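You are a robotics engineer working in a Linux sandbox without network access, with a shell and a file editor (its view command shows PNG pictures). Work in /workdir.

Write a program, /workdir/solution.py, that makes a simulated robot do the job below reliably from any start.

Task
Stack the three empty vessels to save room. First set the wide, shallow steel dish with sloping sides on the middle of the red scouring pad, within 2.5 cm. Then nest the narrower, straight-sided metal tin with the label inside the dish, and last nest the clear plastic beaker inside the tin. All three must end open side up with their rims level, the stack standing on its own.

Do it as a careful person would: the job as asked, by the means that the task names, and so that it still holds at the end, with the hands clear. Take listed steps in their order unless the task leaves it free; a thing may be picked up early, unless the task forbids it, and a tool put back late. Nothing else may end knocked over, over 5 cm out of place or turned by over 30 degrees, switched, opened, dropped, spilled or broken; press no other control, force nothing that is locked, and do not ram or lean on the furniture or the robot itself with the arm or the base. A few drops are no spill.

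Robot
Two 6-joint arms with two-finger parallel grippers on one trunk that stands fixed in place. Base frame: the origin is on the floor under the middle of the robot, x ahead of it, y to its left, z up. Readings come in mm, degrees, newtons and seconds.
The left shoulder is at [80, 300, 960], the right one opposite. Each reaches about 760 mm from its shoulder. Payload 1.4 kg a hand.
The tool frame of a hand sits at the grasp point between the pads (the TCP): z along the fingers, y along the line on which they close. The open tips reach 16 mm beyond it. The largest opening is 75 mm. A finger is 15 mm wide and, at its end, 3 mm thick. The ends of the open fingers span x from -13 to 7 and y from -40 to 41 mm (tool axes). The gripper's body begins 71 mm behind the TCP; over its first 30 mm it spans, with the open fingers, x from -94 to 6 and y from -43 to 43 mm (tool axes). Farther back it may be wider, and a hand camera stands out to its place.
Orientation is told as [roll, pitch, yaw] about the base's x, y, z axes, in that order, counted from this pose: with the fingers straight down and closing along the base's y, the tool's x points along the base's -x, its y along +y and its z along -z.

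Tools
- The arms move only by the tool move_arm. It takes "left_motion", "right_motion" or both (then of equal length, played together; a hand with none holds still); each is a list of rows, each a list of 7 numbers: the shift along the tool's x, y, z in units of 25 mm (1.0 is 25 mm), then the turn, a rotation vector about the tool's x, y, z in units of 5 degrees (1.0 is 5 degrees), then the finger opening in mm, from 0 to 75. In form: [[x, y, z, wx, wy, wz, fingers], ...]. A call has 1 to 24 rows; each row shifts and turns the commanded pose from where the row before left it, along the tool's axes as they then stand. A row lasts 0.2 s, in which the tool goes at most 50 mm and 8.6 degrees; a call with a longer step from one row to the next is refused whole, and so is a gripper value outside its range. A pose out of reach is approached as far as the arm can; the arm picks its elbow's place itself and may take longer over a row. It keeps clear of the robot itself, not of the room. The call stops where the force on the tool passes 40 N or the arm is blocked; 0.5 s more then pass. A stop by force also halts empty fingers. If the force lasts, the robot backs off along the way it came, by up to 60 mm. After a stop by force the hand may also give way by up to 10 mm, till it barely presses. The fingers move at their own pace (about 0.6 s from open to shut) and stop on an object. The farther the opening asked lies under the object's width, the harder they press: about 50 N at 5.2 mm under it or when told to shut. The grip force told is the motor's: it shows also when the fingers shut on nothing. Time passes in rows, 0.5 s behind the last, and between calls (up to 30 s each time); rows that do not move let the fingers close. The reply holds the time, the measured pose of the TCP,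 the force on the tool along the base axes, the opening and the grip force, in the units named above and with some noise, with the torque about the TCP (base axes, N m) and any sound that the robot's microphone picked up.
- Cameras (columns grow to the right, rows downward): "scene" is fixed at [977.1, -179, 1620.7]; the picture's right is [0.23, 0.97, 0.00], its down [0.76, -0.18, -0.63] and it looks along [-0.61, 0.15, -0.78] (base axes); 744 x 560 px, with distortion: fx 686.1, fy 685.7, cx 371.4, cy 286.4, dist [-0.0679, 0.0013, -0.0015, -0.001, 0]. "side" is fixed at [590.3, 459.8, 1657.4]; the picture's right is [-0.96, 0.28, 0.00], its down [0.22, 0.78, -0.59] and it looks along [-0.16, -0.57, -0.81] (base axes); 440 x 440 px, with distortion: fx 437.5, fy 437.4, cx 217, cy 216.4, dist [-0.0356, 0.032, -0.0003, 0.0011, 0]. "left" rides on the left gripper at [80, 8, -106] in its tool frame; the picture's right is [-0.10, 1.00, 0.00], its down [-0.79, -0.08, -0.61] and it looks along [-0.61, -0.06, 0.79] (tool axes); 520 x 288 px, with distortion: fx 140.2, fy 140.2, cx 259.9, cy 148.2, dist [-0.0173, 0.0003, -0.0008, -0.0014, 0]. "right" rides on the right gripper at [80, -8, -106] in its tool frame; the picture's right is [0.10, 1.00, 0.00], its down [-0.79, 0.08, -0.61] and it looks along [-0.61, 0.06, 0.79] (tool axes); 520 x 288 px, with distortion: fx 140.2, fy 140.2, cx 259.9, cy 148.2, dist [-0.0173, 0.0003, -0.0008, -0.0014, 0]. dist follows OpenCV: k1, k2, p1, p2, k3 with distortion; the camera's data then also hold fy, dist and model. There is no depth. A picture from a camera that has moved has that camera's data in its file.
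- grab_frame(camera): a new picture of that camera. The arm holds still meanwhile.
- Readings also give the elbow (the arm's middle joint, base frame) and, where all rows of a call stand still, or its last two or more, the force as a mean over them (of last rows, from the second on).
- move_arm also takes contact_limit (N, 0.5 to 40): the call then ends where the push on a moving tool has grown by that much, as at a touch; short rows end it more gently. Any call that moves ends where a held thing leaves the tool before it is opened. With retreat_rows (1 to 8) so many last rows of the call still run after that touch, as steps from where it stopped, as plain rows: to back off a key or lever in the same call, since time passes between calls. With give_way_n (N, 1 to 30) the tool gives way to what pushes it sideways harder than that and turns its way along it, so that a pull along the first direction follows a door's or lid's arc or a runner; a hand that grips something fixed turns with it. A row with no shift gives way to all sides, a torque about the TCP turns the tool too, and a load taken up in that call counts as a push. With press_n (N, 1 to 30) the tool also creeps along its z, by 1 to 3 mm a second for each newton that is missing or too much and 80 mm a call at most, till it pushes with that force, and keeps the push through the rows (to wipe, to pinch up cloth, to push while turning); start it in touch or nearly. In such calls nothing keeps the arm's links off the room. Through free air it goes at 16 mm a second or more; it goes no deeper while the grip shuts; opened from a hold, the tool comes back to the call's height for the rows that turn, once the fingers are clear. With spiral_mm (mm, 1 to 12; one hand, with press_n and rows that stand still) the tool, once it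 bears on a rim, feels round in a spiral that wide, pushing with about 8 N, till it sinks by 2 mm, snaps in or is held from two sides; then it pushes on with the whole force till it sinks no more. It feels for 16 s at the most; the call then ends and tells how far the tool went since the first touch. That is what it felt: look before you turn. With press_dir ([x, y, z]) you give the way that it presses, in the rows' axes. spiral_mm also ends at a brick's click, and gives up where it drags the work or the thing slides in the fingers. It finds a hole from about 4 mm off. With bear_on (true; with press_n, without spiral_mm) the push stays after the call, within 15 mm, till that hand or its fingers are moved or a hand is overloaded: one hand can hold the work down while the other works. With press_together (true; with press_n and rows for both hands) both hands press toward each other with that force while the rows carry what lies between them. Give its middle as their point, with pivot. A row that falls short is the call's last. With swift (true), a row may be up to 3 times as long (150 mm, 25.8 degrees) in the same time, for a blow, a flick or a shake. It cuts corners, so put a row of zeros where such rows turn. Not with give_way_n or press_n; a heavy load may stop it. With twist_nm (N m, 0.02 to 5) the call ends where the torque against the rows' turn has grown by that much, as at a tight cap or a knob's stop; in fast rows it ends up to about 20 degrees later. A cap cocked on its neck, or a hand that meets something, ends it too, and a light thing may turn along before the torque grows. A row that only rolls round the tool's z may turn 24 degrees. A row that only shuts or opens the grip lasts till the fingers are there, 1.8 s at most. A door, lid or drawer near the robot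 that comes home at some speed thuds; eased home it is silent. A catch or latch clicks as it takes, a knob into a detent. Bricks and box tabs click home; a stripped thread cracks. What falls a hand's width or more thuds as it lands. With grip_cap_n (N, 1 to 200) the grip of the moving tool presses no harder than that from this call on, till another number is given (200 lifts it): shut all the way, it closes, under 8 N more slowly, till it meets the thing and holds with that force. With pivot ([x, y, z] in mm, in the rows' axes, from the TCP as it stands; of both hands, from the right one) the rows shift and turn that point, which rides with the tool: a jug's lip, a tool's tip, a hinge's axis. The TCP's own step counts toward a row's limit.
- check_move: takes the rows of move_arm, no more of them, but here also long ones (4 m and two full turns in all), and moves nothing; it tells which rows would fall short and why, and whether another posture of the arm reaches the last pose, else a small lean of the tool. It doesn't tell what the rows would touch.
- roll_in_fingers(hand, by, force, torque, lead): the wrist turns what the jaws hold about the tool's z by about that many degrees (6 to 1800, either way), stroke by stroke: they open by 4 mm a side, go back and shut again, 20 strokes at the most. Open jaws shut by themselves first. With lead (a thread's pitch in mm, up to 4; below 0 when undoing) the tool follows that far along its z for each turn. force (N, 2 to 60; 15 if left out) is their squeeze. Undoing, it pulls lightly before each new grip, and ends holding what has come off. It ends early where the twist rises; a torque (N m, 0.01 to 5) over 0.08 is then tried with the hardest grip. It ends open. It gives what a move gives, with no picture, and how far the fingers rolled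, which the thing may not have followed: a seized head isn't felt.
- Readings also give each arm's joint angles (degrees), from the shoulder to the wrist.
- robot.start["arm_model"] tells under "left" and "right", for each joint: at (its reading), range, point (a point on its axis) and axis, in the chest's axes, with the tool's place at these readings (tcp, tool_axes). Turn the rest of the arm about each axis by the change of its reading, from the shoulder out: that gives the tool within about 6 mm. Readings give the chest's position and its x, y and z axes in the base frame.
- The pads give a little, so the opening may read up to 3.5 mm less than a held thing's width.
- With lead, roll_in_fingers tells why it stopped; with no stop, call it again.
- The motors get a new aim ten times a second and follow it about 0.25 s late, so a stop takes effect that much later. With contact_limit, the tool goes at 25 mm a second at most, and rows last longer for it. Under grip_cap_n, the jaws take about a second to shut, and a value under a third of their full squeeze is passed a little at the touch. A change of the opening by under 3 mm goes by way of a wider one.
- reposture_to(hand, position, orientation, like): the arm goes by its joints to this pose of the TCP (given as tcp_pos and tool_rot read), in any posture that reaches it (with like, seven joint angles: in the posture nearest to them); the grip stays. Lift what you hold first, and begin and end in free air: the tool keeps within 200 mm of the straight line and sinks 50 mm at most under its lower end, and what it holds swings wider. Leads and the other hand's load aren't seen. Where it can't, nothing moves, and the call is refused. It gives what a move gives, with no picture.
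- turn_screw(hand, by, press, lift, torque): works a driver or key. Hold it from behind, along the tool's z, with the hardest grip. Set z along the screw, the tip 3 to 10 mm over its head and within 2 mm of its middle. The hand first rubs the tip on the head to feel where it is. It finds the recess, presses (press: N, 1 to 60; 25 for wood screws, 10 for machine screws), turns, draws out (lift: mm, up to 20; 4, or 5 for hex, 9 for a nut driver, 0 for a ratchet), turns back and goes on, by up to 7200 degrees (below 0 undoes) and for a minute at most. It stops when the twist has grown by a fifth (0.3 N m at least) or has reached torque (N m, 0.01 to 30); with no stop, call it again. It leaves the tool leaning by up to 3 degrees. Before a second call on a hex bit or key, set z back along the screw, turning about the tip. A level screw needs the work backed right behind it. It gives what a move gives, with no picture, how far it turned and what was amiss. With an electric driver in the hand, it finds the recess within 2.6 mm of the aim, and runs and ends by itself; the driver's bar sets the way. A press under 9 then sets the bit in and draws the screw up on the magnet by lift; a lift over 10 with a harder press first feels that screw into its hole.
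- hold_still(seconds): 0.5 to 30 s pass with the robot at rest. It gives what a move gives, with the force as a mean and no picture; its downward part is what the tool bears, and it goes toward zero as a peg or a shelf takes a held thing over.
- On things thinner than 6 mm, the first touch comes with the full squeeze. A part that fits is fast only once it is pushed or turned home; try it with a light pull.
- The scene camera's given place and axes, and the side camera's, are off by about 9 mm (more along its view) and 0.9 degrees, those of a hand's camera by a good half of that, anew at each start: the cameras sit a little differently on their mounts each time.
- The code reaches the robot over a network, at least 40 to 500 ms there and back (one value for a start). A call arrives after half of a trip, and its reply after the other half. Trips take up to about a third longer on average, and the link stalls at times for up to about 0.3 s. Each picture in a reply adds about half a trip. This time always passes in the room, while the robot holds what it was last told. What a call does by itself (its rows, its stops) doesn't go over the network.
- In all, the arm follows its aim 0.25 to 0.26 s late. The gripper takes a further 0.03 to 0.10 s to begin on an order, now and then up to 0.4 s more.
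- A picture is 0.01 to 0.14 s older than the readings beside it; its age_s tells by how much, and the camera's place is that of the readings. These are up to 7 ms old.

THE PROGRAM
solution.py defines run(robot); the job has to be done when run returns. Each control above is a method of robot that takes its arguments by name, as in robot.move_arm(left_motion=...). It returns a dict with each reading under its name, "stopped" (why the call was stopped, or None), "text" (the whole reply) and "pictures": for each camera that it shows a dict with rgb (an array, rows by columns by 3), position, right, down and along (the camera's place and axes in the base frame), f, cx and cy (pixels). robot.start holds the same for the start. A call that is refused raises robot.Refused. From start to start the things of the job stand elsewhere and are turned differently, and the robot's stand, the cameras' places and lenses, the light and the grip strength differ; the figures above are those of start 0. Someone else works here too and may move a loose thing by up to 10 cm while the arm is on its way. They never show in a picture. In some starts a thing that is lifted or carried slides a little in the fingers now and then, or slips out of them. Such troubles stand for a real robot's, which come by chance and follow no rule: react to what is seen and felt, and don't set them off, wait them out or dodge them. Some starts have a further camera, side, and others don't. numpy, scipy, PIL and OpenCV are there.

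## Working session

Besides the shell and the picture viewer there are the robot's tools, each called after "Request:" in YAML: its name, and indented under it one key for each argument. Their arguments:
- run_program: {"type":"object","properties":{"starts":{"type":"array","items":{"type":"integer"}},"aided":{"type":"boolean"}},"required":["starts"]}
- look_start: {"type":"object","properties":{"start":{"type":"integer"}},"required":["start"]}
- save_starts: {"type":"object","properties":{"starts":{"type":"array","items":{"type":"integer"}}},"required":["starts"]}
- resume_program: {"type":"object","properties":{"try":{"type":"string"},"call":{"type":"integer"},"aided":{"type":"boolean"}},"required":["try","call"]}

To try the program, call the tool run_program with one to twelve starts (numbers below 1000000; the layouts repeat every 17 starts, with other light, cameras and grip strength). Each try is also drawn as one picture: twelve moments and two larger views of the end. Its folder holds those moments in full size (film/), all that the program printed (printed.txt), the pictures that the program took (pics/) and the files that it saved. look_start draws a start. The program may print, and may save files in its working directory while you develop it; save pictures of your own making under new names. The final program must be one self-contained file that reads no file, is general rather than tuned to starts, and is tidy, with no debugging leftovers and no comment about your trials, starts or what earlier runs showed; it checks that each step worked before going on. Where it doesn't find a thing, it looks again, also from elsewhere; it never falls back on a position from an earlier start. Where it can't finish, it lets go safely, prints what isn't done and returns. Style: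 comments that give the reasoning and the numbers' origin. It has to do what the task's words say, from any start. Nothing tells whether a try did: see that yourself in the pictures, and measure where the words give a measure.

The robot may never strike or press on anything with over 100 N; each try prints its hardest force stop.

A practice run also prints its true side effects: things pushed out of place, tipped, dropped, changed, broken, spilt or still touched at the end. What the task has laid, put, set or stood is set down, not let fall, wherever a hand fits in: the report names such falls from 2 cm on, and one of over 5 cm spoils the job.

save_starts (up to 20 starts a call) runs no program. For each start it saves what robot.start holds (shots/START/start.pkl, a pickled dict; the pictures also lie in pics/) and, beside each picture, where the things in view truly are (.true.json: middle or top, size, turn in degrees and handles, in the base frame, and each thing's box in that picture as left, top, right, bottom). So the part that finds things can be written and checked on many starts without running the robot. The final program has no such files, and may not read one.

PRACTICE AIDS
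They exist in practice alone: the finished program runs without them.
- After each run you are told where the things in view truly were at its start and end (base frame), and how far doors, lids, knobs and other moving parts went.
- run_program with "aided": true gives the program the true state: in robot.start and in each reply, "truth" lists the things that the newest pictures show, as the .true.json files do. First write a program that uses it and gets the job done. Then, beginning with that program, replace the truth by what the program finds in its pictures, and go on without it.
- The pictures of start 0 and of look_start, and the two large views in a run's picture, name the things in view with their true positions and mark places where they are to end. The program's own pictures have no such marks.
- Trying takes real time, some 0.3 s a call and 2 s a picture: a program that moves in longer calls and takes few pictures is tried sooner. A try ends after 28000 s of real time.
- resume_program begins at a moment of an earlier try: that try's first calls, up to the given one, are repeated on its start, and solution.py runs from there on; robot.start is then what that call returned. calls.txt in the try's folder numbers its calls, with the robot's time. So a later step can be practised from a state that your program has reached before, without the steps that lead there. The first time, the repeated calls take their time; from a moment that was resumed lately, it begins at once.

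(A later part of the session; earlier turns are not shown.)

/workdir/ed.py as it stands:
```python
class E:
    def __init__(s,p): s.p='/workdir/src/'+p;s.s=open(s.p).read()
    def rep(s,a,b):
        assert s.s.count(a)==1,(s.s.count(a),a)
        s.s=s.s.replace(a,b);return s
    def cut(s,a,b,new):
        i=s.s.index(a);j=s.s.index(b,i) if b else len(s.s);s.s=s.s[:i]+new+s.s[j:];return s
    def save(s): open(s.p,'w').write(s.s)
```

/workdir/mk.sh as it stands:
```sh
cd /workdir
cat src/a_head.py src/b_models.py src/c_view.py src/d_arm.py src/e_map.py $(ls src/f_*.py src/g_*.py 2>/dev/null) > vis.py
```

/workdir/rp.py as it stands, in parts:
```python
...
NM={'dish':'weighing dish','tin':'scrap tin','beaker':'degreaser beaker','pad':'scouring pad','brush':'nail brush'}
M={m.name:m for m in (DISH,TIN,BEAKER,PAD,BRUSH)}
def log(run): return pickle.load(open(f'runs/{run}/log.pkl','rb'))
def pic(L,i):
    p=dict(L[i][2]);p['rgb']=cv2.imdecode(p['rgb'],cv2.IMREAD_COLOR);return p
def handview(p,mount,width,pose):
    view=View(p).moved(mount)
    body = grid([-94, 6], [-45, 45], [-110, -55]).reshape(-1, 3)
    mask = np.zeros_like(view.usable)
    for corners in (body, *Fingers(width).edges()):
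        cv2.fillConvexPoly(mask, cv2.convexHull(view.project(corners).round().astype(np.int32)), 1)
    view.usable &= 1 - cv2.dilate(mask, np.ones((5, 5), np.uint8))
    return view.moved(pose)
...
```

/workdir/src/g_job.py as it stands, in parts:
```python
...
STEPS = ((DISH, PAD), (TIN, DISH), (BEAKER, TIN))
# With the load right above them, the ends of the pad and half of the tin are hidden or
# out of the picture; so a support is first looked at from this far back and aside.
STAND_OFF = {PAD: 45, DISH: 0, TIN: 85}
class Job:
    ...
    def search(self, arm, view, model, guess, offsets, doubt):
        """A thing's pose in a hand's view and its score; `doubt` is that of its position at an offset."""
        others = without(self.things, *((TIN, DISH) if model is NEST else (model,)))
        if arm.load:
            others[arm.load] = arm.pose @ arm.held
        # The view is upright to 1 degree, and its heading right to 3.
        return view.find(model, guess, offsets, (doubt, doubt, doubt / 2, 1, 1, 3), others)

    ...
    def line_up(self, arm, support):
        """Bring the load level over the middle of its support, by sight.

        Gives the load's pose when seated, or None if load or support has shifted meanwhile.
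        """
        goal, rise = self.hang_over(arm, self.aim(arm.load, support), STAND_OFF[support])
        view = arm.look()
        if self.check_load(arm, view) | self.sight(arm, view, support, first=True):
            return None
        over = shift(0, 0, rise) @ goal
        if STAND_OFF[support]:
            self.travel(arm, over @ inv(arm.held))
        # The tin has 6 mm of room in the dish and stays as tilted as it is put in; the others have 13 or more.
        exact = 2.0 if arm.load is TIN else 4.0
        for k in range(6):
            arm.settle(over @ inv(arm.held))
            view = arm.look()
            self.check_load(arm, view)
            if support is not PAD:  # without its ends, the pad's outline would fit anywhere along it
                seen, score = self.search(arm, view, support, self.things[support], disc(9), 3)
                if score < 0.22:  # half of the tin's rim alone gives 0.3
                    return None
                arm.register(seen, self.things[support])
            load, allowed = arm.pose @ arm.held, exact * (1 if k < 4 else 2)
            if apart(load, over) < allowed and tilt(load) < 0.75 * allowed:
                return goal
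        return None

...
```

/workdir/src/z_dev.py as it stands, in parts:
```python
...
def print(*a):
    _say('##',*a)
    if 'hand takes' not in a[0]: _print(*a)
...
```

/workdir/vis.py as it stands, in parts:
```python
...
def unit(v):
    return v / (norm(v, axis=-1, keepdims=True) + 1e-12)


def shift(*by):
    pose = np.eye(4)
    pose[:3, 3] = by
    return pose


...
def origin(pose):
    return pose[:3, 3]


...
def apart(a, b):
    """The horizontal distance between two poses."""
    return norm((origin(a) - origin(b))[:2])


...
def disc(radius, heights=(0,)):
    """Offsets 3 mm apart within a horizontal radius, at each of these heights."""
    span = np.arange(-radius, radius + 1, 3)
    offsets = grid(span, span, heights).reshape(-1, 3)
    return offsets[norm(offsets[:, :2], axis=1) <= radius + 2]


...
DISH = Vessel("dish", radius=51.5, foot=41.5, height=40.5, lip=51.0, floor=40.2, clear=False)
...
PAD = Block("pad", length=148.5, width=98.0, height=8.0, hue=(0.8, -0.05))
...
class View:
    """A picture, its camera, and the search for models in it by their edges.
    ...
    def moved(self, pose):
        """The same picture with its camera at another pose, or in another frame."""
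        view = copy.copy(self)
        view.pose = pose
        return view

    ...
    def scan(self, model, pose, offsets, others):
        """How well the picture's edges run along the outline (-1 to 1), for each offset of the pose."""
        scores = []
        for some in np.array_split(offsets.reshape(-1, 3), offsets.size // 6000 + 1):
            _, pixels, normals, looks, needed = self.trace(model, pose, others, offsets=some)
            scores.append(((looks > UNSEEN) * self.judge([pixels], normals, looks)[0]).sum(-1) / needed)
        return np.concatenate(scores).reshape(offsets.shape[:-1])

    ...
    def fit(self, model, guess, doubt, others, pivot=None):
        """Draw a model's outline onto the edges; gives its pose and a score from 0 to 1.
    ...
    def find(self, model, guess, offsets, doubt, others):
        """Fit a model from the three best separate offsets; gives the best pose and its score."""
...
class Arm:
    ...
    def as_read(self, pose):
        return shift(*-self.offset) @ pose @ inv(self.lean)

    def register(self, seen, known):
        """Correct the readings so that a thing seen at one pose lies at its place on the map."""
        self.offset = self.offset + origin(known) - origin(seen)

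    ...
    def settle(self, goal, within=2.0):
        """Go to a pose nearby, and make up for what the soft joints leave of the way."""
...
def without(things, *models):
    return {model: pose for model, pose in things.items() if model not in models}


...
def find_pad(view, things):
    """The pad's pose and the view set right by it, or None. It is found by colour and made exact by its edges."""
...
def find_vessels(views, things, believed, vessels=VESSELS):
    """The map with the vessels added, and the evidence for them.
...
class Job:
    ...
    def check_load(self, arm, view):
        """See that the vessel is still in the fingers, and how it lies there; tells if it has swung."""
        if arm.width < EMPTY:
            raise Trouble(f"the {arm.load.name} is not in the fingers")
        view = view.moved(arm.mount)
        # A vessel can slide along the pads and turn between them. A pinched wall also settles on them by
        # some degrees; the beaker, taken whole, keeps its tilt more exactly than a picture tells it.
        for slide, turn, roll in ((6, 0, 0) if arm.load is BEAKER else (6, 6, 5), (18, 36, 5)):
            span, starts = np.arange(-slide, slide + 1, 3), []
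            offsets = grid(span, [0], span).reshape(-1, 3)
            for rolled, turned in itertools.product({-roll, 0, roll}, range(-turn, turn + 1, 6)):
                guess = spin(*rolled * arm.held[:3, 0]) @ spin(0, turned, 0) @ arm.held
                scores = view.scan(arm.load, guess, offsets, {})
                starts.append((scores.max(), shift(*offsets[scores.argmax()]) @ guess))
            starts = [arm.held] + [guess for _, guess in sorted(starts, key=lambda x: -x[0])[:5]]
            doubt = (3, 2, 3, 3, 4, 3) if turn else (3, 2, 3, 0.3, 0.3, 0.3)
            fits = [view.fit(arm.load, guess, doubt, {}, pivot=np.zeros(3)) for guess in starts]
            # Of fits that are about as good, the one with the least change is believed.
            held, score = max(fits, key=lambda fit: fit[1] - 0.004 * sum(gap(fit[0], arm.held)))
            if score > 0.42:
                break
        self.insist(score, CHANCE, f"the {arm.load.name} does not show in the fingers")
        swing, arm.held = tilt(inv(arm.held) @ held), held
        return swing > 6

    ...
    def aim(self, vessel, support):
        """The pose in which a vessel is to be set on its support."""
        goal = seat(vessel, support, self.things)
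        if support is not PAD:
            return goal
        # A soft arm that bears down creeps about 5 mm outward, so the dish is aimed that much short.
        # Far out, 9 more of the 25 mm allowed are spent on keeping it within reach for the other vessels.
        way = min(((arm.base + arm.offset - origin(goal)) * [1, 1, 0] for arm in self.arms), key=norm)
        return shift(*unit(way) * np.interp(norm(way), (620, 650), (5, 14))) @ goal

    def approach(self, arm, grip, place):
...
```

```bash
cd /workdir && grep -E "plan|fingers [0-9.]+ ->|sight pad| load .*dish\[|survey" runs/020_start98/dev.txt | sed -E 's/ tin\[.*//; s/off \[.*\| load rel/rel/' | cut -c1-170 | head -18; python t_y2.py 'runs/020'
```

```text
  17.3 survey pad[615, 4, 808] t0.0 dish[576, -159, 840] t0.0
  17.3 plan dish right -1 50 None
  61.8   fingers 0 -> 4.2 moved [-1.2  0.4 -1.3] dish[583, -158, 800, 843] t1
  63.6  load 0.62 w 4.2 d [-4.9 -2.1  0.3] [-0.3  0.   1.1] dish[581, -158, 824, 868] t2
  67.3  load 0.62 w 4.2 d [ 0.1 -0.2 -0.4] [-0.4 -0.3 -0. ] dish[553, 26, 830, 876] t2
  67.3  sight pad 0.76 n3  corr [ 1.3 -1.4 -2.3] [ 0.  0. -0.] rel [-66.3  22.3  66.1] tilt [1.4 0.2] | dish[553, 26, 830, 876] t2 pad[618, 0, 800, 809] t0
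  71.5  load 0.73 w 4.2 d [ 0.2 -0.   0.5] [-0.2  0.3  0.1] dish[611, 10, 815, 858] t1
  78.8   fingers 24.2 -> 24.2 moved [ 0.2 -0.4 -0.2] dish[613, 10, 809, 850] t0
  85.8 survey pad[616, 4, 808] t0.0 dish[610, 14, 848] t0.0
  85.8 plan tin right -1 50 None
 110.0   fingers 0 -> 5.0 moved [1.5 0.3 0.4] dish[613, 10, 809, 850] t0
 118.8  sight dish 0.75 n3  corr [ 1.2 -2.8 -4. ] [-0. -0. -0.] rel [-1.4 -4.1 75.9] tilt [-3.6  3.6] |
 121.0  sight dish 0.70 n3  corr [-1.7  2.6  0.4] [0. 0. 0.] rel [-2.   2.3 66.1] tilt [0.4 0.3] |
 124.3  sight dish 0.70 n3  corr [ 0.2 -1.1 -1. ] [-0. -0. -0.] rel [-0.2 -1.6 64.1] tilt [0.2 0.1] |
 135.2   fingers 25.0 -> 25.0 moved [0.2 0.1 0.3] dish[615, 12, 809, 850] t0
 142.0 survey pad[616, 4, 808] t0.0 dish[612, 16, 848] t0.0
 161.5 plan beaker left 0 50 None
 173.9   fingers 0 -> 58.5 moved [ 0.   0.5 -1. ] dish[615, 12, 809, 850] t0
8
hanging [-5.2 -1.7] [5.6 4.6] max 14.6
dish set [-4.  -1.7] [5.6 4. ] max 13.6
tin set [-1.8 -1.3] [4.3 4.6] max 12.4
beaker set [-1.5 -1.3] [4.3 4.6] max 12.4
final vs final pad [-1.8 -1.6] [4.3 4.4] max 12.4
```

View /workdir/runs/021_start2002/film.png

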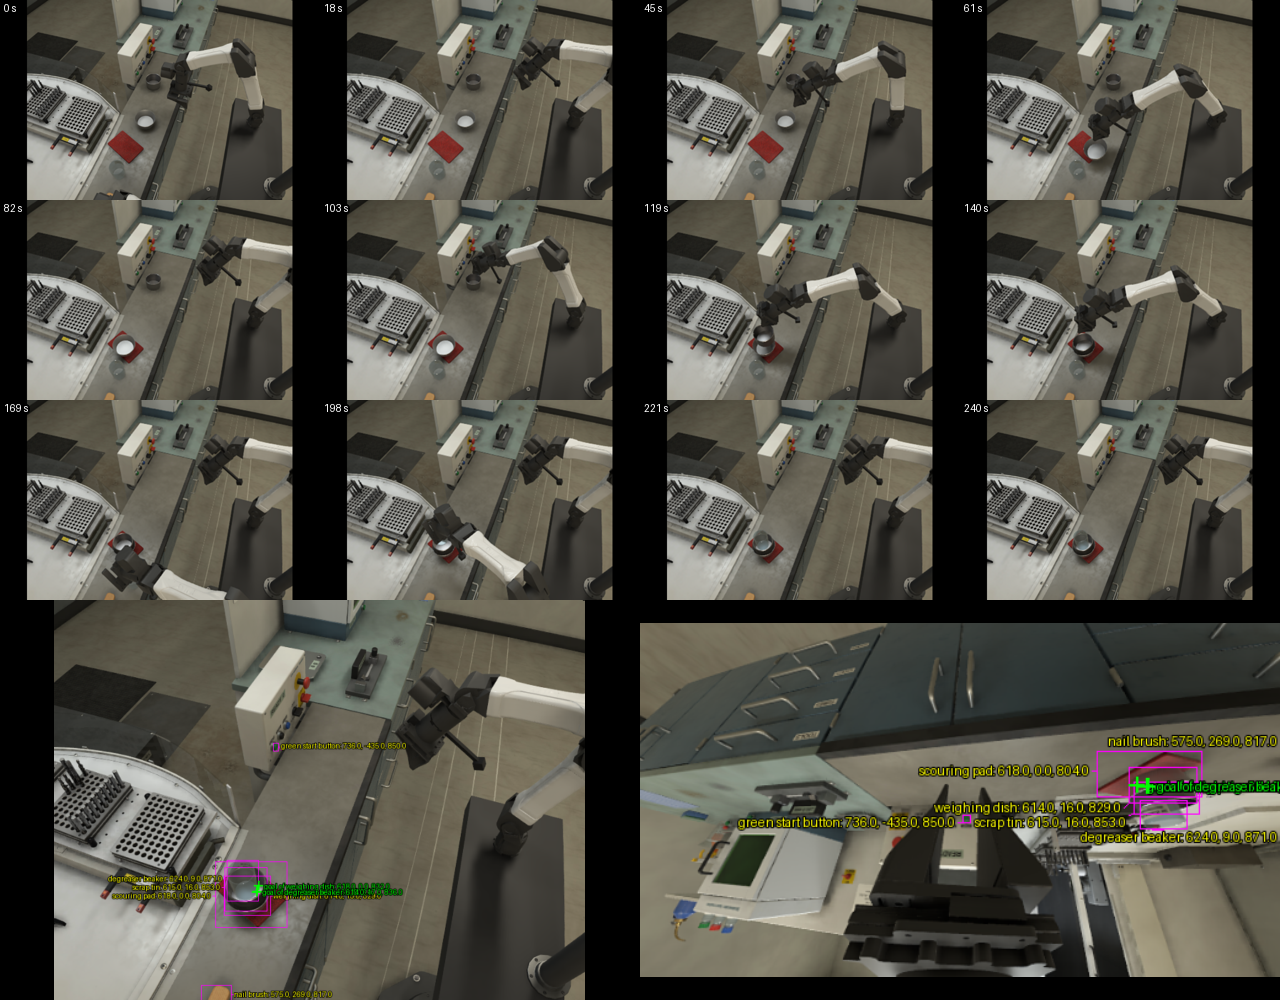

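```bash
cd /workdir && cat > e1.py <<'EOF'
from ed import E
E('g_job.py').rep('''        way = min(((arm.base + arm.offset - origin(goal)) * [1, 1, 0] for arm in self.arms), key=norm)
        return shift(*unit(way) * np.interp(norm(way), (620, 650), (5, 14))) @ goal
''','''        distance = min(apart(arm.as_read(goal), shift(*arm.base)) for arm in self.arms)
        return shift(-np.interp(distance, (620, 650), (5, 14)), 0, 0) @ goal
''').rep("# Far out, 9 more of the 25 mm allowed are spent on keeping it within reach for the other vessels.",
"# The tin can be brought about 660 from a shoulder; near that, 9 of the 25 mm allowed go to saving reach.").save()
EOF
python e1.py; sh mk.sh; cp vis.py solution.py; python -c "import solution"; sed -n '/def aim/,/def approach/p' solution.py; md5sum solution.py
```

```text
    def aim(self, vessel, support):
        """The pose in which a vessel is to be set on its support."""
        goal = seat(vessel, support, self.things)
        if support is not PAD:
            return goal
        # A soft arm that bears down creeps about 5 mm outward, so the dish is aimed that much short.
        # The tin can be brought about 660 from a shoulder; near that, 9 of the 25 mm allowed go to saving reach.
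        distance = min(apart(arm.as_read(goal), shift(*arm.base)) for arm in self.arms)
        return shift(-np.interp(distance, (620, 650), (5, 14)), 0, 0) @ goal

    def approach(self, arm, grip, place):
1cf17a4348331bc2c331b9ad8d6dabb8  solution.py
```

Request:
run_program:
  starts: [3005,3006,3007,3008,3009,3010]

```text
start 3005: the program ran to its end; ended at 287 s after 110 calls; force stops 0; side effects: none; picture: runs/022_start3005/film.png
truly, at the start (base frame, mm): weighing dish middle [579.0, -160.0, 820.0], turned 67.0 degrees; scouring pad middle [618.0, 0.0, 805.0], turned 158.0 degrees; scrap tin middle [630.0, -419.0, 828.0], turned 43.0 degrees; degreaser beaker middle [589.0, 131.0, 843.0], turned -13.0 degrees; nail brush middle [575.0, 269.0, 817.0], turned -90.0 degrees; jaws drawer middle [652.0, 185.0, 687.0], slid to 0.0 (shut 0.0, open 420.0); green start button middle [736.0, -435.0, 850.0], slid to -0.0 (shut 0.0, open 4.0); black stop button middle [736.0, -485.0, 850.0], slid to -0.0 (shut 0.0, open 4.0); blue count clear button middle [736.0, -535.0, 850.0], slid to -0.0 (shut 0.0, open 4.0); collets drawer middle [652.0, 185.0, 557.0], slid to 0.0 (shut 0.0, open 420.0)
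truly, at the end (base frame, mm): weighing dish middle [619.0, 5.0, 829.0], turned 86.0 degrees; scouring pad middle [620.0, 1.0, 804.0], turned 158.0 degrees; scrap tin middle [619.0, 5.0, 853.0], turned 105.0 degrees; degreaser beaker middle [622.0, 1.0, 872.0], turned -24.0 degrees; nail brush middle [575.0, 269.0, 817.0], turned -90.0 degrees; green start button middle [736.0, -435.0, 850.0], slid to -0.0 (shut 0.0, open 4.0); black stop button middle [736.0, -485.0, 850.0], slid to -0.0 (shut 0.0, open 4.0)
truly, parts that move: jaws drawer slides from 0 (shut) to 420 (open) mm: 0 at the start, 0 to 0 on the way, 0 at the end; green start button slides from 0 (shut) to 4 (open) mm: -0 at the start, -0 to -0 on the way, -0 at the end; black stop button slides from 0 (shut) to 4 (open) mm: -0 at the start, -0 to -0 on the way, -0 at the end; blue count clear button slides from 0 (shut) to 4 (open) mm: -0 at the start, -0 to -0 on the way, -0 at the end; collets drawer slides from 0 (shut) to 420 (open) mm: 0 at the start, 0 to 0 on the way, 0 at the end; cell light switch turns from 0 (shut) to 90 (open) degrees: 90 at the start, 90 to 90 on the way, 90 at the end; narrow cupboard door turns from 0 (shut) to 100 (open) degrees: 0 at the start, 0 to 0 on the way, 0 at the end; console emergency stop slides from 0 (shut) to 8 (open) mm: 0 at the start, 0 to 0 on the way, 0 at the end
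The right hand takes the dish to the pad.
The right hand takes the tin to the dish.
The left hand takes the beaker to the tin.
The three vessels are stacked on the pad.

start 3006: the program ran to its end; ended at 230 s after 100 calls; force stops 0; side effects: none; picture: runs/022_start3006/film.png
truly, at the start (base frame, mm): weighing dish middle [632.0, -162.0, 820.0], turned -43.0 degrees; scouring pad middle [568.0, 64.0, 805.0], turned 114.0 degrees; scrap tin middle [633.0, -332.0, 828.0], turned 40.0 degrees; degreaser beaker middle [479.0, 238.0, 843.0], turned -59.0 degrees; nail brush middle [575.0, 285.0, 817.0], turned -90.0 degrees; jaws drawer middle [652.0, 235.0, 687.0], slid to 0.0 (shut 0.0, open 420.0); green start button middle [736.0, -385.0, 850.0], slid to -0.0 (shut 0.0, open 4.0); black stop button middle [736.0, -435.0, 850.0], slid to -0.0 (shut 0.0, open 4.0); blue count clear button middle [736.0, -485.0, 850.0], slid to -0.0 (shut 0.0, open 4.0); collets drawer middle [652.0, 235.0, 557.0], slid to 0.0 (shut 0.0, open 420.0); cell light switch middle [732.0, -556.0, 852.0], turned to 90.0 degrees (shut 0.0, open 90.0); console emergency stop middle [719.0, -600.0, 935.0], slid to 0.0 (shut 0.0, open 8.0)
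truly, at the end (base frame, mm): weighing dish middle [579.0, 80.0, 829.0], turned -25.0 degrees; scouring pad middle [569.0, 65.0, 804.0], turned 114.0 degrees; scrap tin middle [579.0, 79.0, 853.0], turned 68.0 degrees; degreaser beaker middle [582.0, 78.0, 872.0], turned -74.0 degrees; nail brush middle [575.0, 285.0, 817.0], turned -90.0 degrees; green start button middle [736.0, -385.0, 850.0], slid to -0.0 (shut 0.0, open 4.0); black stop button middle [736.0, -435.0, 850.0], slid to -0.0 (shut 0.0, open 4.0)
truly, parts that move: jaws drawer slides from 0 (shut) to 420 (open) mm: 0 at the start, 0 to 0 on the way, 0 at the end; green start button slides from 0 (shut) to 4 (open) mm: -0 at the start, -0 to -0 on the way, -0 at the end; black stop button slides from 0 (shut) to 4 (open) mm: -0 at the start, -0 to -0 on the way, -0 at the end; blue count clear button slides from 0 (shut) to 4 (open) mm: -0 at the start, -0 to -0 on the way, -0 at the end; collets drawer slides from 0 (shut) to 420 (open) mm: 0 at the start, 0 to 0 on the way, 0 at the end; cell light switch turns from 0 (shut) to 90 (open) degrees: 90 at the start, 90 to 90 on the way, 90 at the end; console emergency stop slides from 0 (shut) to 8 (open) mm: 0 at the start, 0 to 0 on the way, 0 at the end; main switch turns from 0 (shut) to 90 (open) degrees: 90 at the start, 90 to 90 on the way, 90 at the end
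The right hand takes the dish to the pad.
The right hand takes the tin to the dish.
The left hand takes the beaker to the tin.
The three vessels are stacked on the pad.

start 3007: the program ran to its end; ended at 249 s after 115 calls; force stops 0; side effects: none; picture: runs/022_start3007/film.png
truly, at the start (base frame, mm): weighing dish middle [648.0, -130.0, 820.0], turned -84.0 degrees; scouring pad middle [527.0, 88.0, 805.0], turned -162.0 degrees; scrap tin middle [503.0, -195.0, 828.0], turned 47.0 degrees; degreaser beaker middle [485.0, 239.0, 843.0], turned 6.0 degrees; nail brush middle [575.0, 387.0, 817.0], turned -90.0 degrees; jaws drawer middle [652.0, 185.0, 687.0], slid to 0.0 (shut 0.0, open 420.0); green start button middle [736.0, -435.0, 850.0], slid to -0.0 (shut 0.0, open 4.0); black stop button middle [736.0, -485.0, 850.0], slid to -0.0 (shut 0.0, open 4.0); blue count clear button middle [736.0, -535.0, 850.0], slid to -0.0 (shut 0.0, open 4.0); collets drawer middle [652.0, 185.0, 557.0], slid to 0.0 (shut 0.0, open 420.0)
truly, at the end (base frame, mm): weighing dish middle [525.0, 91.0, 829.0], turned -42.0 degrees; scouring pad middle [528.0, 88.0, 804.0], turned -162.0 degrees; scrap tin middle [525.0, 92.0, 853.0], turned 94.0 degrees; degreaser beaker middle [519.0, 94.0, 872.0], turned -9.0 degrees; nail brush middle [575.0, 387.0, 817.0], turned -90.0 degrees; green start button middle [736.0, -435.0, 850.0], slid to -0.0 (shut 0.0, open 4.0); black stop button middle [736.0, -485.0, 850.0], slid to -0.0 (shut 0.0, open 4.0); blue count clear button middle [736.0, -535.0, 850.0], slid to -0.0 (shut 0.0, open 4.0)
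truly, parts that move: jaws drawer slides from 0 (shut) to 420 (open) mm: 0 at the start, 0 to 0 on the way, 0 at the end; green start button slides from 0 (shut) to 4 (open) mm: -0 at the start, -0 to -0 on the way, -0 at the end; black stop button slides from 0 (shut) to 4 (open) mm: -0 at the start, -0 to -0 on the way, -0 at the end; blue count clear button slides from 0 (shut) to 4 (open) mm: -0 at the start, -0 to -0 on the way, -0 at the end; collets drawer slides from 0 (shut) to 420 (open) mm: 0 at the start, 0 to 0 on the way, 0 at the end; narrow cupboard door turns from 0 (shut) to 100 (open) degrees: 0 at the start, 0 to 0 on the way, 0 at the end
The right hand takes the dish to the pad.
The right hand takes the tin to the dish.
The left hand takes the beaker to the tin.
The three vessels are stacked on the pad.

start 3008: the program ran to its end; ended at 276 s after 124 calls; force stops 0; side effects: none; picture: runs/022_start3008/film.png
truly, at the start (base frame, mm): weighing dish middle [564.0, 63.0, 820.0], turned 52.0 degrees; scouring pad middle [563.0, 248.0, 805.0], turned 177.0 degrees; scrap tin middle [672.0, -100.0, 828.0], turned 55.0 degrees; degreaser beaker middle [568.0, 386.0, 843.0], turned -31.0 degrees; nail brush middle [625.0, 494.0, 817.0], turned -90.0 degrees; jaws drawer middle [702.0, 235.0, 687.0], slid to 0.0 (shut 0.0, open 420.0); green start button middle [786.0, -385.0, 850.0], slid to -0.0 (shut 0.0, open 4.0); black stop button middle [786.0, -435.0, 850.0], slid to -0.0 (shut 0.0, open 4.0); blue count clear button middle [786.0, -485.0, 850.0], slid to -0.0 (shut 0.0, open 4.0)
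truly, at the end (base frame, mm): weighing dish middle [564.0, 251.0, 829.0], turned 68.0 degrees; scouring pad middle [564.0, 248.0, 804.0], turned 177.0 degrees; scrap tin middle [564.0, 251.0, 853.0], turned 89.0 degrees; degreaser beaker middle [564.0, 248.0, 872.0], turned -46.0 degrees; nail brush middle [625.0, 494.0, 817.0], turned -90.0 degrees
truly, parts that move: jaws drawer slides from 0 (shut) to 420 (open) mm: 0 at the start, 0 to 0 on the way, 0 at the end; green start button slides from 0 (shut) to 4 (open) mm: -0 at the start, -0 to -0 on the way, -0 at the end; black stop button slides from 0 (shut) to 4 (open) mm: -0 at the start, -0 to -0 on the way, -0 at the end; blue count clear button slides from 0 (shut) to 4 (open) mm: -0 at the start, -0 to -0 on the way, -0 at the end; collets drawer slides from 0 (shut) to 420 (open) mm: 0 at the start, 0 to 0 on the way, 0 at the end
The left hand takes the dish to the pad.
The right hand takes the tin aside.
The left hand takes the tin to the dish.
The left hand takes the beaker to the tin.
The three vessels are stacked on the pad.

start 3009: the program ran to its end; ended at 335 s after 154 calls; force stops 0; side effects: none; picture: runs/022_start3009/film.png
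truly, at the start (base frame, mm): weighing dish middle [501.0, -82.0, 820.0], turned 2.0 degrees; scouring pad middle [564.0, 78.0, 805.0], turned -170.0 degrees; scrap tin middle [558.0, -290.0, 828.0], turned -41.0 degrees; degreaser beaker middle [570.0, 225.0, 843.0], turned -91.0 degrees; nail brush middle [639.0, 370.0, 817.0], turned -90.0 degrees; jaws drawer middle [652.0, 235.0, 687.0], slid to 0.0 (shut 0.0, open 420.0); green start button middle [736.0, -385.0, 850.0], slid to -0.0 (shut 0.0, open 4.0); black stop button middle [736.0, -435.0, 850.0], slid to -0.0 (shut 0.0, open 4.0); blue count clear button middle [736.0, -485.0, 850.0], slid to -0.0 (shut 0.0, open 4.0); cell light switch middle [732.0, -556.0, 852.0], turned to 90.0 degrees (shut 0.0, open 90.0); collets drawer middle [652.0, 235.0, 557.0], slid to 0.0 (shut 0.0, open 420.0); console emergency stop middle [719.0, -600.0, 935.0], slid to 0.0 (shut 0.0, open 8.0)
truly, at the end (base frame, mm): weighing dish middle [575.0, 82.0, 829.0], turned 10.0 degrees; scouring pad middle [566.0, 79.0, 804.0], turned -170.0 degrees; scrap tin middle [576.0, 82.0, 853.0], turned 13.0 degrees; degreaser beaker middle [584.0, 81.0, 871.0], turned -106.0 degrees; nail brush middle [639.0, 370.0, 817.0], turned -90.0 degrees; green start button middle [736.0, -385.0, 850.0], slid to -0.0 (shut 0.0, open 4.0); black stop button middle [736.0, -435.0, 850.0], slid to -0.0 (shut 0.0, open 4.0)
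truly, parts that move: jaws drawer slides from 0 (shut) to 420 (open) mm: 0 at the start, 0 to 0 on the way, 0 at the end; green start button slides from 0 (shut) to 4 (open) mm: -0 at the start, -0 to -0 on the way, -0 at the end; black stop button slides from 0 (shut) to 4 (open) mm: -0 at the start, -0 to -0 on the way, -0 at the end; blue count clear button slides from 0 (shut) to 4 (open) mm: -0 at the start, -0 to -0 on the way, -0 at the end; cell light switch turns from 0 (shut) to 90 (open) degrees: 90 at the start, 90 to 90 on the way, 90 at the end; collets drawer slides from 0 (shut) to 420 (open) mm: 0 at the start, 0 to 0 on the way, 0 at the end; console emergency stop slides from 0 (shut) to 8 (open) mm: 0 at the start, 0 to 0 on the way, 0 at the end; narrow cupboard door turns from 0 (shut) to 100 (open) degrees: 0 at the start, 0 to 0 on the way, 0 at the end
The left hand takes the dish to the pad.
The right hand takes the tin to the dish.
Trouble: the tin met something 19 mm above its place.
The right hand takes the tin to the dish.
The left hand takes the beaker to the tin.
The three vessels are stacked on the pad.

start 3010: the program ran to its end; ended at 224 s after 108 calls; force stops 0; side effects: none; picture: runs/022_start3010/film.png
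truly, at the start (base frame, mm): weighing dish middle [543.0, -193.0, 820.0], turned 171.0 degrees; scouring pad middle [682.0, -31.0, 805.0], turned 149.0 degrees; scrap tin middle [655.0, -461.0, 828.0], turned -10.0 degrees; degreaser beaker middle [537.0, 63.0, 843.0], turned 148.0 degrees; nail brush middle [625.0, 228.0, 817.0], turned -90.0 degrees; jaws drawer middle [702.0, 235.0, 687.0], slid to 0.0 (shut 0.0, open 420.0); green start button middle [786.0, -385.0, 850.0], slid to -0.0 (shut 0.0, open 4.0); black stop button middle [786.0, -435.0, 850.0], slid to -0.0 (shut 0.0, open 4.0); blue count clear button middle [786.0, -485.0, 850.0], slid to -0.0 (shut 0.0, open 4.0)
truly, at the end (base frame, mm): weighing dish middle [681.0, -23.0, 829.0], turned 158.0 degrees; scouring pad middle [682.0, -31.0, 804.0], turned 149.0 degrees; scrap tin middle [680.0, -24.0, 853.0], turned 9.0 degrees; degreaser beaker middle [683.0, -24.0, 872.0], turned 135.0 degrees; nail brush middle [625.0, 228.0, 817.0], turned -90.0 degrees
truly, parts that move: jaws drawer slides from 0 (shut) to 420 (open) mm: 0 at the start, 0 to 0 on the way, 0 at the end; green start button slides from 0 (shut) to 4 (open) mm: -0 at the start, -0 to -0 on the way, -0 at the end; black stop button slides from 0 (shut) to 4 (open) mm: -0 at the start, -0 to -0 on the way, -0 at the end; blue count clear button slides from 0 (shut) to 4 (open) mm: -0 at the start, -0 to -0 on the way, -0 at the end; cell light switch turns from 0 (shut) to 90 (open) degrees: 90 at the start, 90 to 90 on the way, 90 at the end; console emergency stop slides from 0 (shut) to 8 (open) mm: 0 at the start, 0 to 0 on the way, 0 at the end; narrow cupboard door turns from 0 (shut) to 100 (open) degrees: 0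 at the start, 0 to 0 on the way, 0 at the end; collets drawer slides from 0 (shut) to 420 (open) mm: 0 at the start, 0 to 0 on the way, 0 at the end
The right hand takes the dish to the pad.
The right hand takes the tin to the dish.
The right hand takes the beaker to the tin.
The three vessels are stacked on the pad.
```

```bash
cd /workdir && export OMP_NUM_THREADS=1 && ls runs/022_start3006 && ls runs/022_start3006/pics | grep png | tr '\n' ' '; echo; head -c 700 runs/022_start3006/calls.txt; echo; cat runs/022_start3006/pics/$(ls runs/022_start3006/pics | grep scene.json | head -1) | head -c 400; cat > t_u.py <<'EOF'
import sys,glob,json
from vis import *
def load(f):
    p=json.load(open(f[:-4]+'.json'));p['rgb']=cv2.imread(f)[...,::-1].copy()
    p.setdefault('f',p.get('fx'));return p
if __name__=='__main__':
  for run in sys.argv[1:]:
    bel={}
    for f in sorted(glob.glob(f'runs/{run}/pics/*_scene.png')):
        v=View(load(f));r=find_pad(v,bel)
        if not r: print(f,'no pad');continue
        th,_=find_vessels([(r[1],12)],{PAD:r[0]},bel);bel=without(th,PAD)
        print(f.split('/')[-1],origin(r[0]).round(),' '.join('%s%s'%(m.name,(origin(p)-origin(r[0])).round()) for m,p in bel.items()))
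EOF
python t_u.py 022_start3006 022_start3009
```

```text
calls.txt
film
film.png
pics
printed.txt
solution.py
000_left.png 000_right.png 000_scene.png 000_side.png 005_left.png 006_left.png 010_right.png 011_right.png 014_side.png 015_scene.png 018_right.png 021_right.png 028_right.png 031_right.png 034_right.png 046_side.png 047_scene.png 050_right.png 052_right.png 058_right.png 062_right.png 066_right.png 080_side.png 081_scene.png 084_left.png 087_left.png 090_left.png 095_left.png 098_left.png 101_left.png 104_left.png 117_side.png 118_scene.png 121_left.png 
1 2.9 s move_arm
2 5.7 s move_arm
3 8.4 s move_arm
4 8.6 s grab_frame
5 9.0 s grab_frame
6 11.9 s move_arm
7 14.6 s move_arm
8 14.7 s grab_frame
9 15.1 s grab_frame
10 17.9 s move_arm
11 18.1 s grab_frame
12 18.4 s grab_frame
13 48.1 s move_arm
14 48.2 s grab_frame
15 54.1 s move_arm
16 54.2 s grab_frame
17 56.8 s move_arm
18 58.2 s move_arm
19 60.3 s move_arm
20 62.0 s move_arm
21 63.9 s move_arm
22 64.0 s grab_frame
23 68.4 s move_arm
24 68.6 s grab_frame
25 71.1 s move_arm
26 72.8 s move_arm
27 72.9 s grab_frame
28 74.7 s move_arm
29 76.0 s move_arm
30 77.2 s move_arm
31 78.5 s move_arm
32 80.1 s move_arm
33 81.6 s move_arm
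34 83.9 s move_arm
35 88.6 s move_arm
36 88.8 s grab_frame
37 89.
{"position": [847.8, -462.4, 1662.1], "right": [0.7577, 0.6526, 0.0], "down": [0.5585, -0.6484, -0.5174], "along": [-0.3376, 0.392, -0.8558], "f": 568.1, "cx": 371.4, "cy": 286.4, "fy": 567.7, "dist": [-0.0679, 0.0013, -0.0015, -0.001, 0], "model": "radial", "age_s": 0.097}000_scene.png [577.  76. 808.] dish[  61. -226.   32.] beaker[-87. 173.  77.]
015_scene.png [577.  76. 808.] dish[  61. -227.   32.] beaker[-87. 173.  77.]
047_scene.png [576.  77. 808.] dish[10. 10. 40.] beaker[-86. 171.  77.]
081_scene.png [577.  77. 808.] dish[11. 13. 40.] tin[11. 13. 72.] beaker[-88. 173.  77.]
118_scene.png [577.  77. 808.] dish[11. 13. 40.] tin[11. 13. 72.] beaker[ 14.  12. 106.]
000_scene.png [564.  76. 808.] dish[ -62. -161.   32.] tin[  -3. -368.   47.] beaker[  6. 147.  77.]
015_scene.png [564.  77. 808.] dish[ -62. -161.   32.] tin[  -3. -368.   47.] beaker[  6. 147.  77.]
051_scene.png [565.  76. 808.] dish[ 1. -1. 40.] tin[  -4. -367.   47.] beaker[  5. 146.  77.]
100_scene.png [566.  77. 808.] dish[10.  3. 40.] tin[  -3. -364.   47.] beaker[  4. 146.  77.]
143_scene.png [566.  77. 808.] dish[12.  4. 40.] tin[12.  3. 72.] beaker[  3. 146.  77.]
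179_scene.png [566.  77. 808.] dish[11.  3. 40.] tin[11.  2. 72.] beaker[ 19.   0. 106.]
```

```bash
cd /workdir && python - <<'EOF'
import cv2,numpy as np,json
ims=[cv2.imread(f'runs/022_start3006/pics/{n}_right.png')[::-1,::-1] for n in ('028','031','034')]
s=cv2.imread('runs/022_start3006/pics/047_scene.png');ims.append(s[130:418,110:630])
cv2.imwrite('pics/x.png',cv2.resize(np.vstack([np.hstack(ims[:2]),np.hstack(ims[2:])]),None,fx=1.3,fy=1.3,interpolation=cv2.INTER_CUBIC))
EOF
```

```text
(no output)
```

View /workdir/pics/x.png

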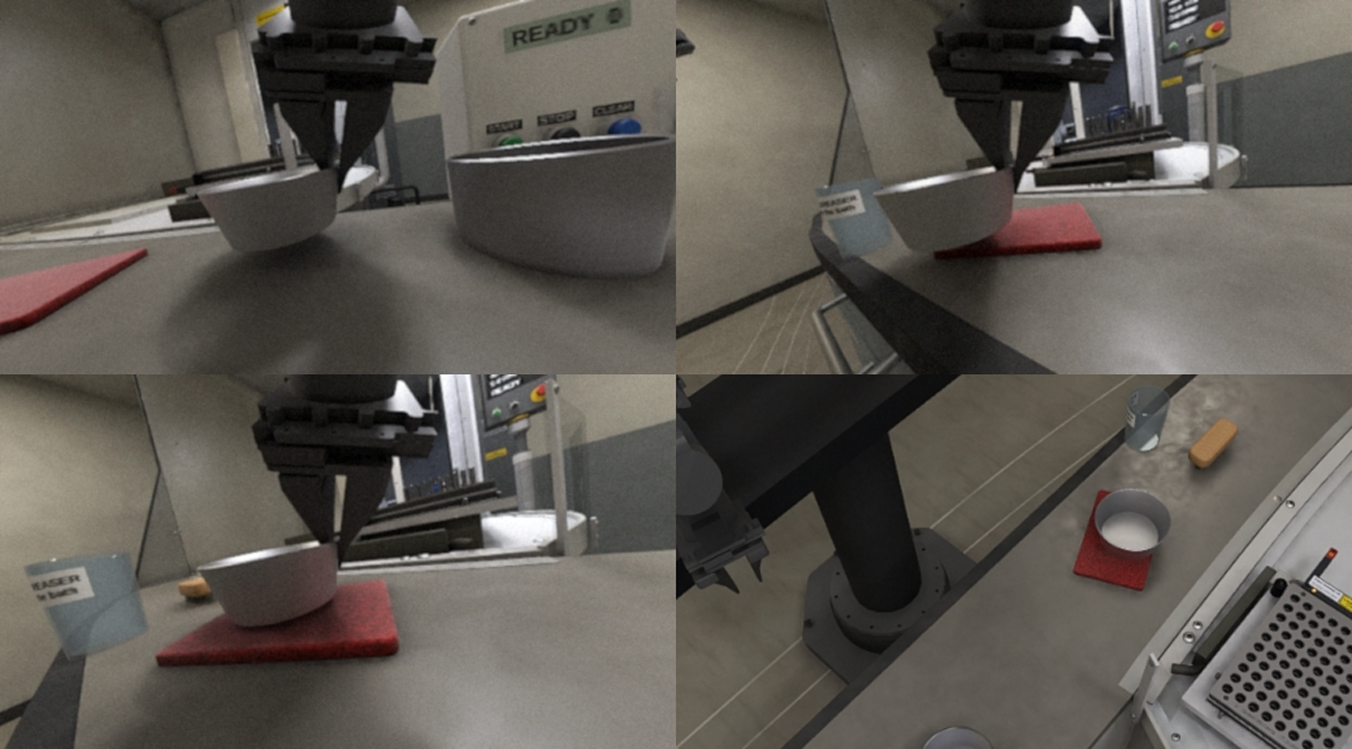

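```bash
cd /workdir && export OMP_NUM_THREADS=1 && cat > t_p2.py <<'EOF'
from rp import *
import sys,os
R=[]
for d in sorted(glob.glob('runs/01[3-9]_*')+glob.glob('runs/020_*')):
    run=d.split('/')[1];L=log(run);pad=None;last=None
    for k,e in enumerate(L):
        if e[0]=='sight' and e[3]=='pad': pad=e[9]['pad'];things=e[9];continue
        if e[0]=='load' and e[3]=='dish' and pad is not None: last=e
        if e[0]=='survey' and last: break
    if not last: continue
    _,i,hand,name,held,ap,mount,width,T=last
    p=pic(L,i);v=handview(p,mount,width,ap@mount)
    held,_=v.moved(mount).fit(DISH,held,(3,2,3,3,4,3),{},pivot=np.zeros(3))
    dish=ap@held;oth={M[k]:x for k,x in things.items() if k!='pad'};oth[DISH]=dish
    true=(np.array(T[NM['dish']]['centre'])-T[NM['pad']]['centre'])[:2]
    if norm(true)>30 or apart(dish,pad)>20: continue
    row=[(origin(dish)-origin(pad))[:2]-true]
    a,sa=v.find(PAD,pad,disc(9),(3,3,1.5,1,1,3),oth)
    offs=disc(15,(-4,0,4));sc=v.scan(PAD,pad,offs,oth)-0.003*norm(offs,axis=1)
    b,sb=v.fit(PAD,shift(*offs[sc.argmax()])@pad,(4,4,2,1,1,3),oth)
    c,scc=v.find(PAD,pad,disc(15,(-4,0,4)),(8,8,4,1,1,3),oth)
    for x in (a,b,c): row.append((origin(dish)-origin(x))[:2]-true)
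    R.append((run,np.array(row),(sa,sb,scc)))
E=np.array([r[1] for r in R]);N=norm(E,axis=2);print(len(R))
for k,n in enumerate(['now','find9','least change','find15']): print(n,'mean',E[:,k].mean(0).round(1),'std',E[:,k].std(0).round(1),'top',np.sort(N[:,k])[-5:].round(1))
print('scores',np.sort([r[2][1] for r in R])[:6].round(2))
for j in np.argsort(-N.max(1))[:6]: print(R[j][0],N[j].round(1),np.round(R[j][2],2))
EOF
python t_p2.py
```

```text
62
now mean [-2.  -1.6] std [2.7 2.2] top [6.5 6.7 6.9 7.3 9.1]
find9 mean [-1.9 -0.5] std [1.3 1.2] top [4.4 4.9 6.3 6.3 7. ]
least change mean [-2.  -0.3] std [1.6 1.3] top [ 4.8  5.1  6.   6.3 11.8]
find15 mean [-1.8 -0.4] std [1.3 0.9] top [4.4 4.6 4.9 5.8 6.3]
scores [0.58 0.58 0.58 0.6  0.6  0.62]
018_start76 [ 6.9  2.9 11.8  2.8] [0.77 0.64 0.78]
020_start86 [9.1 7.  1.4 1.3] [0.66 0.86 0.86]
015_start64 [7.3 3.9 4.  4. ] [0.83 0.83 0.83]
020_start98 [6.7 2.7 2.7 2.8] [0.82 0.83 0.83]
017_start81 [6.5 3.2 3.2 3.3] [0.85 0.85 0.85]
018_start84 [6.1 6.3 6.3 6.3] [0.7 0.7 0.7]
```

```bash
cd /workdir && cat > e1.py <<'EOF'
from ed import E
E('g_job.py').rep('''            if support is not PAD:  # without its ends, the pad's outline would fit anywhere along it
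                seen, score = self.search(arm, view, support, self.things[support], disc(9), 3)
                if score < 0.22:  # half of the tin's rim alone gives 0.3
                    return None
                arm.register(seen, self.things[support])
''','''            seen, score = self.search(arm, view, support, self.things[support], offsets, doubt)
            if score < 0.22:  # half of the tin's rim alone gives 0.3
                return None
            arm.register(seen, self.things[support])
''').rep('''        for k in range(6):
            arm.settle(over @ inv(arm.held))
''','''        # From the stand-off the flat pad is seen at a slant, which leaves its distance up to 15 mm in doubt.
        offsets, doubt = (disc(15, (-4, 0, 4)), 8) if support is PAD else (disc(9), 3)
        for k in range(6):
            arm.settle(over @ inv(arm.held))
''').rep('''# With the load right above them, the ends of the pad and half of the tin are hidden or
''','''# With the load right above them, parts of the pad and half of the tin are hidden or
''').save()
EOF
python e1.py; sh mk.sh; ls runs/022_start3009/pics | grep png | sed -n '16,34p' | tr '\n' ' '; sed -n '38,72p' runs/022_start3009/calls.txt | tr '\n' ';' | sed 's/ s move_arm/m/g; s/ s grab_frame/G/g'
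```

```text
050_side.png 051_scene.png 054_right.png 057_right.png 063_right.png 066_right.png 069_right.png 071_right.png 091_left.png 092_left.png 095_right.png 096_right.png 099_side.png 100_scene.png 103_right.png 105_right.png 112_right.png 114_right.png 117_right.png 38 91.4m;39 91.5G;40 91.7G;41 106.2m;42 106.3G;43 109.3m;44 110.7m;45 110.8G;46 112.5m;47 114.6m;48 116.0m;49 117.8m;50 118.0G;51 123.4m;52 123.5G;53 125.6m;54 127.0m;55 127.2G;56 129.5m;57 129.6G;58 131.9m;59 133.7m;60 135.6m;61 136.8m;62 142.2m;63 144.0m;64 145.2m;65 146.5m;66 147.7m;67 148.9m;68 150.5m;69 151.9m;70 154.2m;71 157.4m;72 160.9m;
```

```bash
cd /workdir && ls && wc -l src/*.py vis.py solution.py && diff vis.py solution.py; ls runs | tail -20
```

```text
base.py
beak.pkl
dev.sh
e1.py
ed.py
exp1.py
exp2.py
exp3.py
exp4.py
kin.py
lib.py
mk.sh
o1.txt
o2.txt
o_nest.txt
o_ray.txt
pics
rp.py
runs
shots
sm.py
solution.py
src
src_v010
start0
summ.py
sv_base.pkl
sv_nest.pkl
sv_ray.pkl
t_b1.py
t_b2.py
t_b3.py
t_b4.py
t_b5.py
t_bias.py
t_bk.py
t_bk2.py
t_bk3.py
t_cal.py
t_cal2.py
t_f1.py
t_f2.py
t_f3.py
t_fs.py
t_gr.py
t_j.py
t_j2.py
t_l.py
t_lag.py
t_ld.py
t_map.py
t_off.py
t_ov.py
t_p2.py
t_pl.py
t_plan.py
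t_r.py
t_rel.py
t_rel2.py
t_rel3.py
t_s.py
t_sc.py
t_scan.py
t_set.py
t_sl.py
t_sp.py
t_sv.py
t_sv2.py
t_tl.py
t_u.py
t_v1.py
t_view.py
t_vp.py
t_x.py
t_y.py
t_y2.py
t_y3.py
t_z.py
vis.py
vis_base.py
vp.pkl
   103 src/a_head.py
   155 src/b_models.py
   227 src/c_view.py
   224 src/d_arm.py
   112 src/e_map.py
   132 src/f_plan.py
   434 src/g_job.py
   160 src/vis0.py
   111 src/z_dev.py
  1387 vis.py
  1386 solution.py
  4431 total
957c957
< # With the load right above them, parts of the pad and half of the tin are hidden or
---
> # With the load right above them, the ends of the pad and half of the tin are hidden or
1235,1236d1234
<         # From the stand-off the flat pad is seen at a slant, which leaves its distance up to 15 mm in doubt.
<         offsets, doubt = (disc(15, (-4, 0, 4)), 8) if support is PAD else (disc(9), 3)
1241,1244c1239,1243
<             seen, score = self.search(arm, view, support, self.things[support], offsets, doubt)
<             if score < 0.22:  # half of the tin's rim alone gives 0.3
<                 return None
<             arm.register(seen, self.things[support])
---
>             if support is not PAD:  # without its ends, the pad's outline would fit anywhere along it
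>                 seen, score = self.search(arm, view, support, self.things[support], disc(9), 3)
>                 if score < 0.22:  # half of the tin's rim alone gives 0.3
>                     return None
>                 arm.register(seen, self.things[support])
020_start103
020_start120
020_start86
020_start93
020_start94
020_start95
020_start97
020_start98
021_start2001
021_start2002
021_start2003
021_start2004
021_start2005
021_start2006
022_start3005
022_start3006
022_start3007
022_start3008
022_start3009
022_start3010
```

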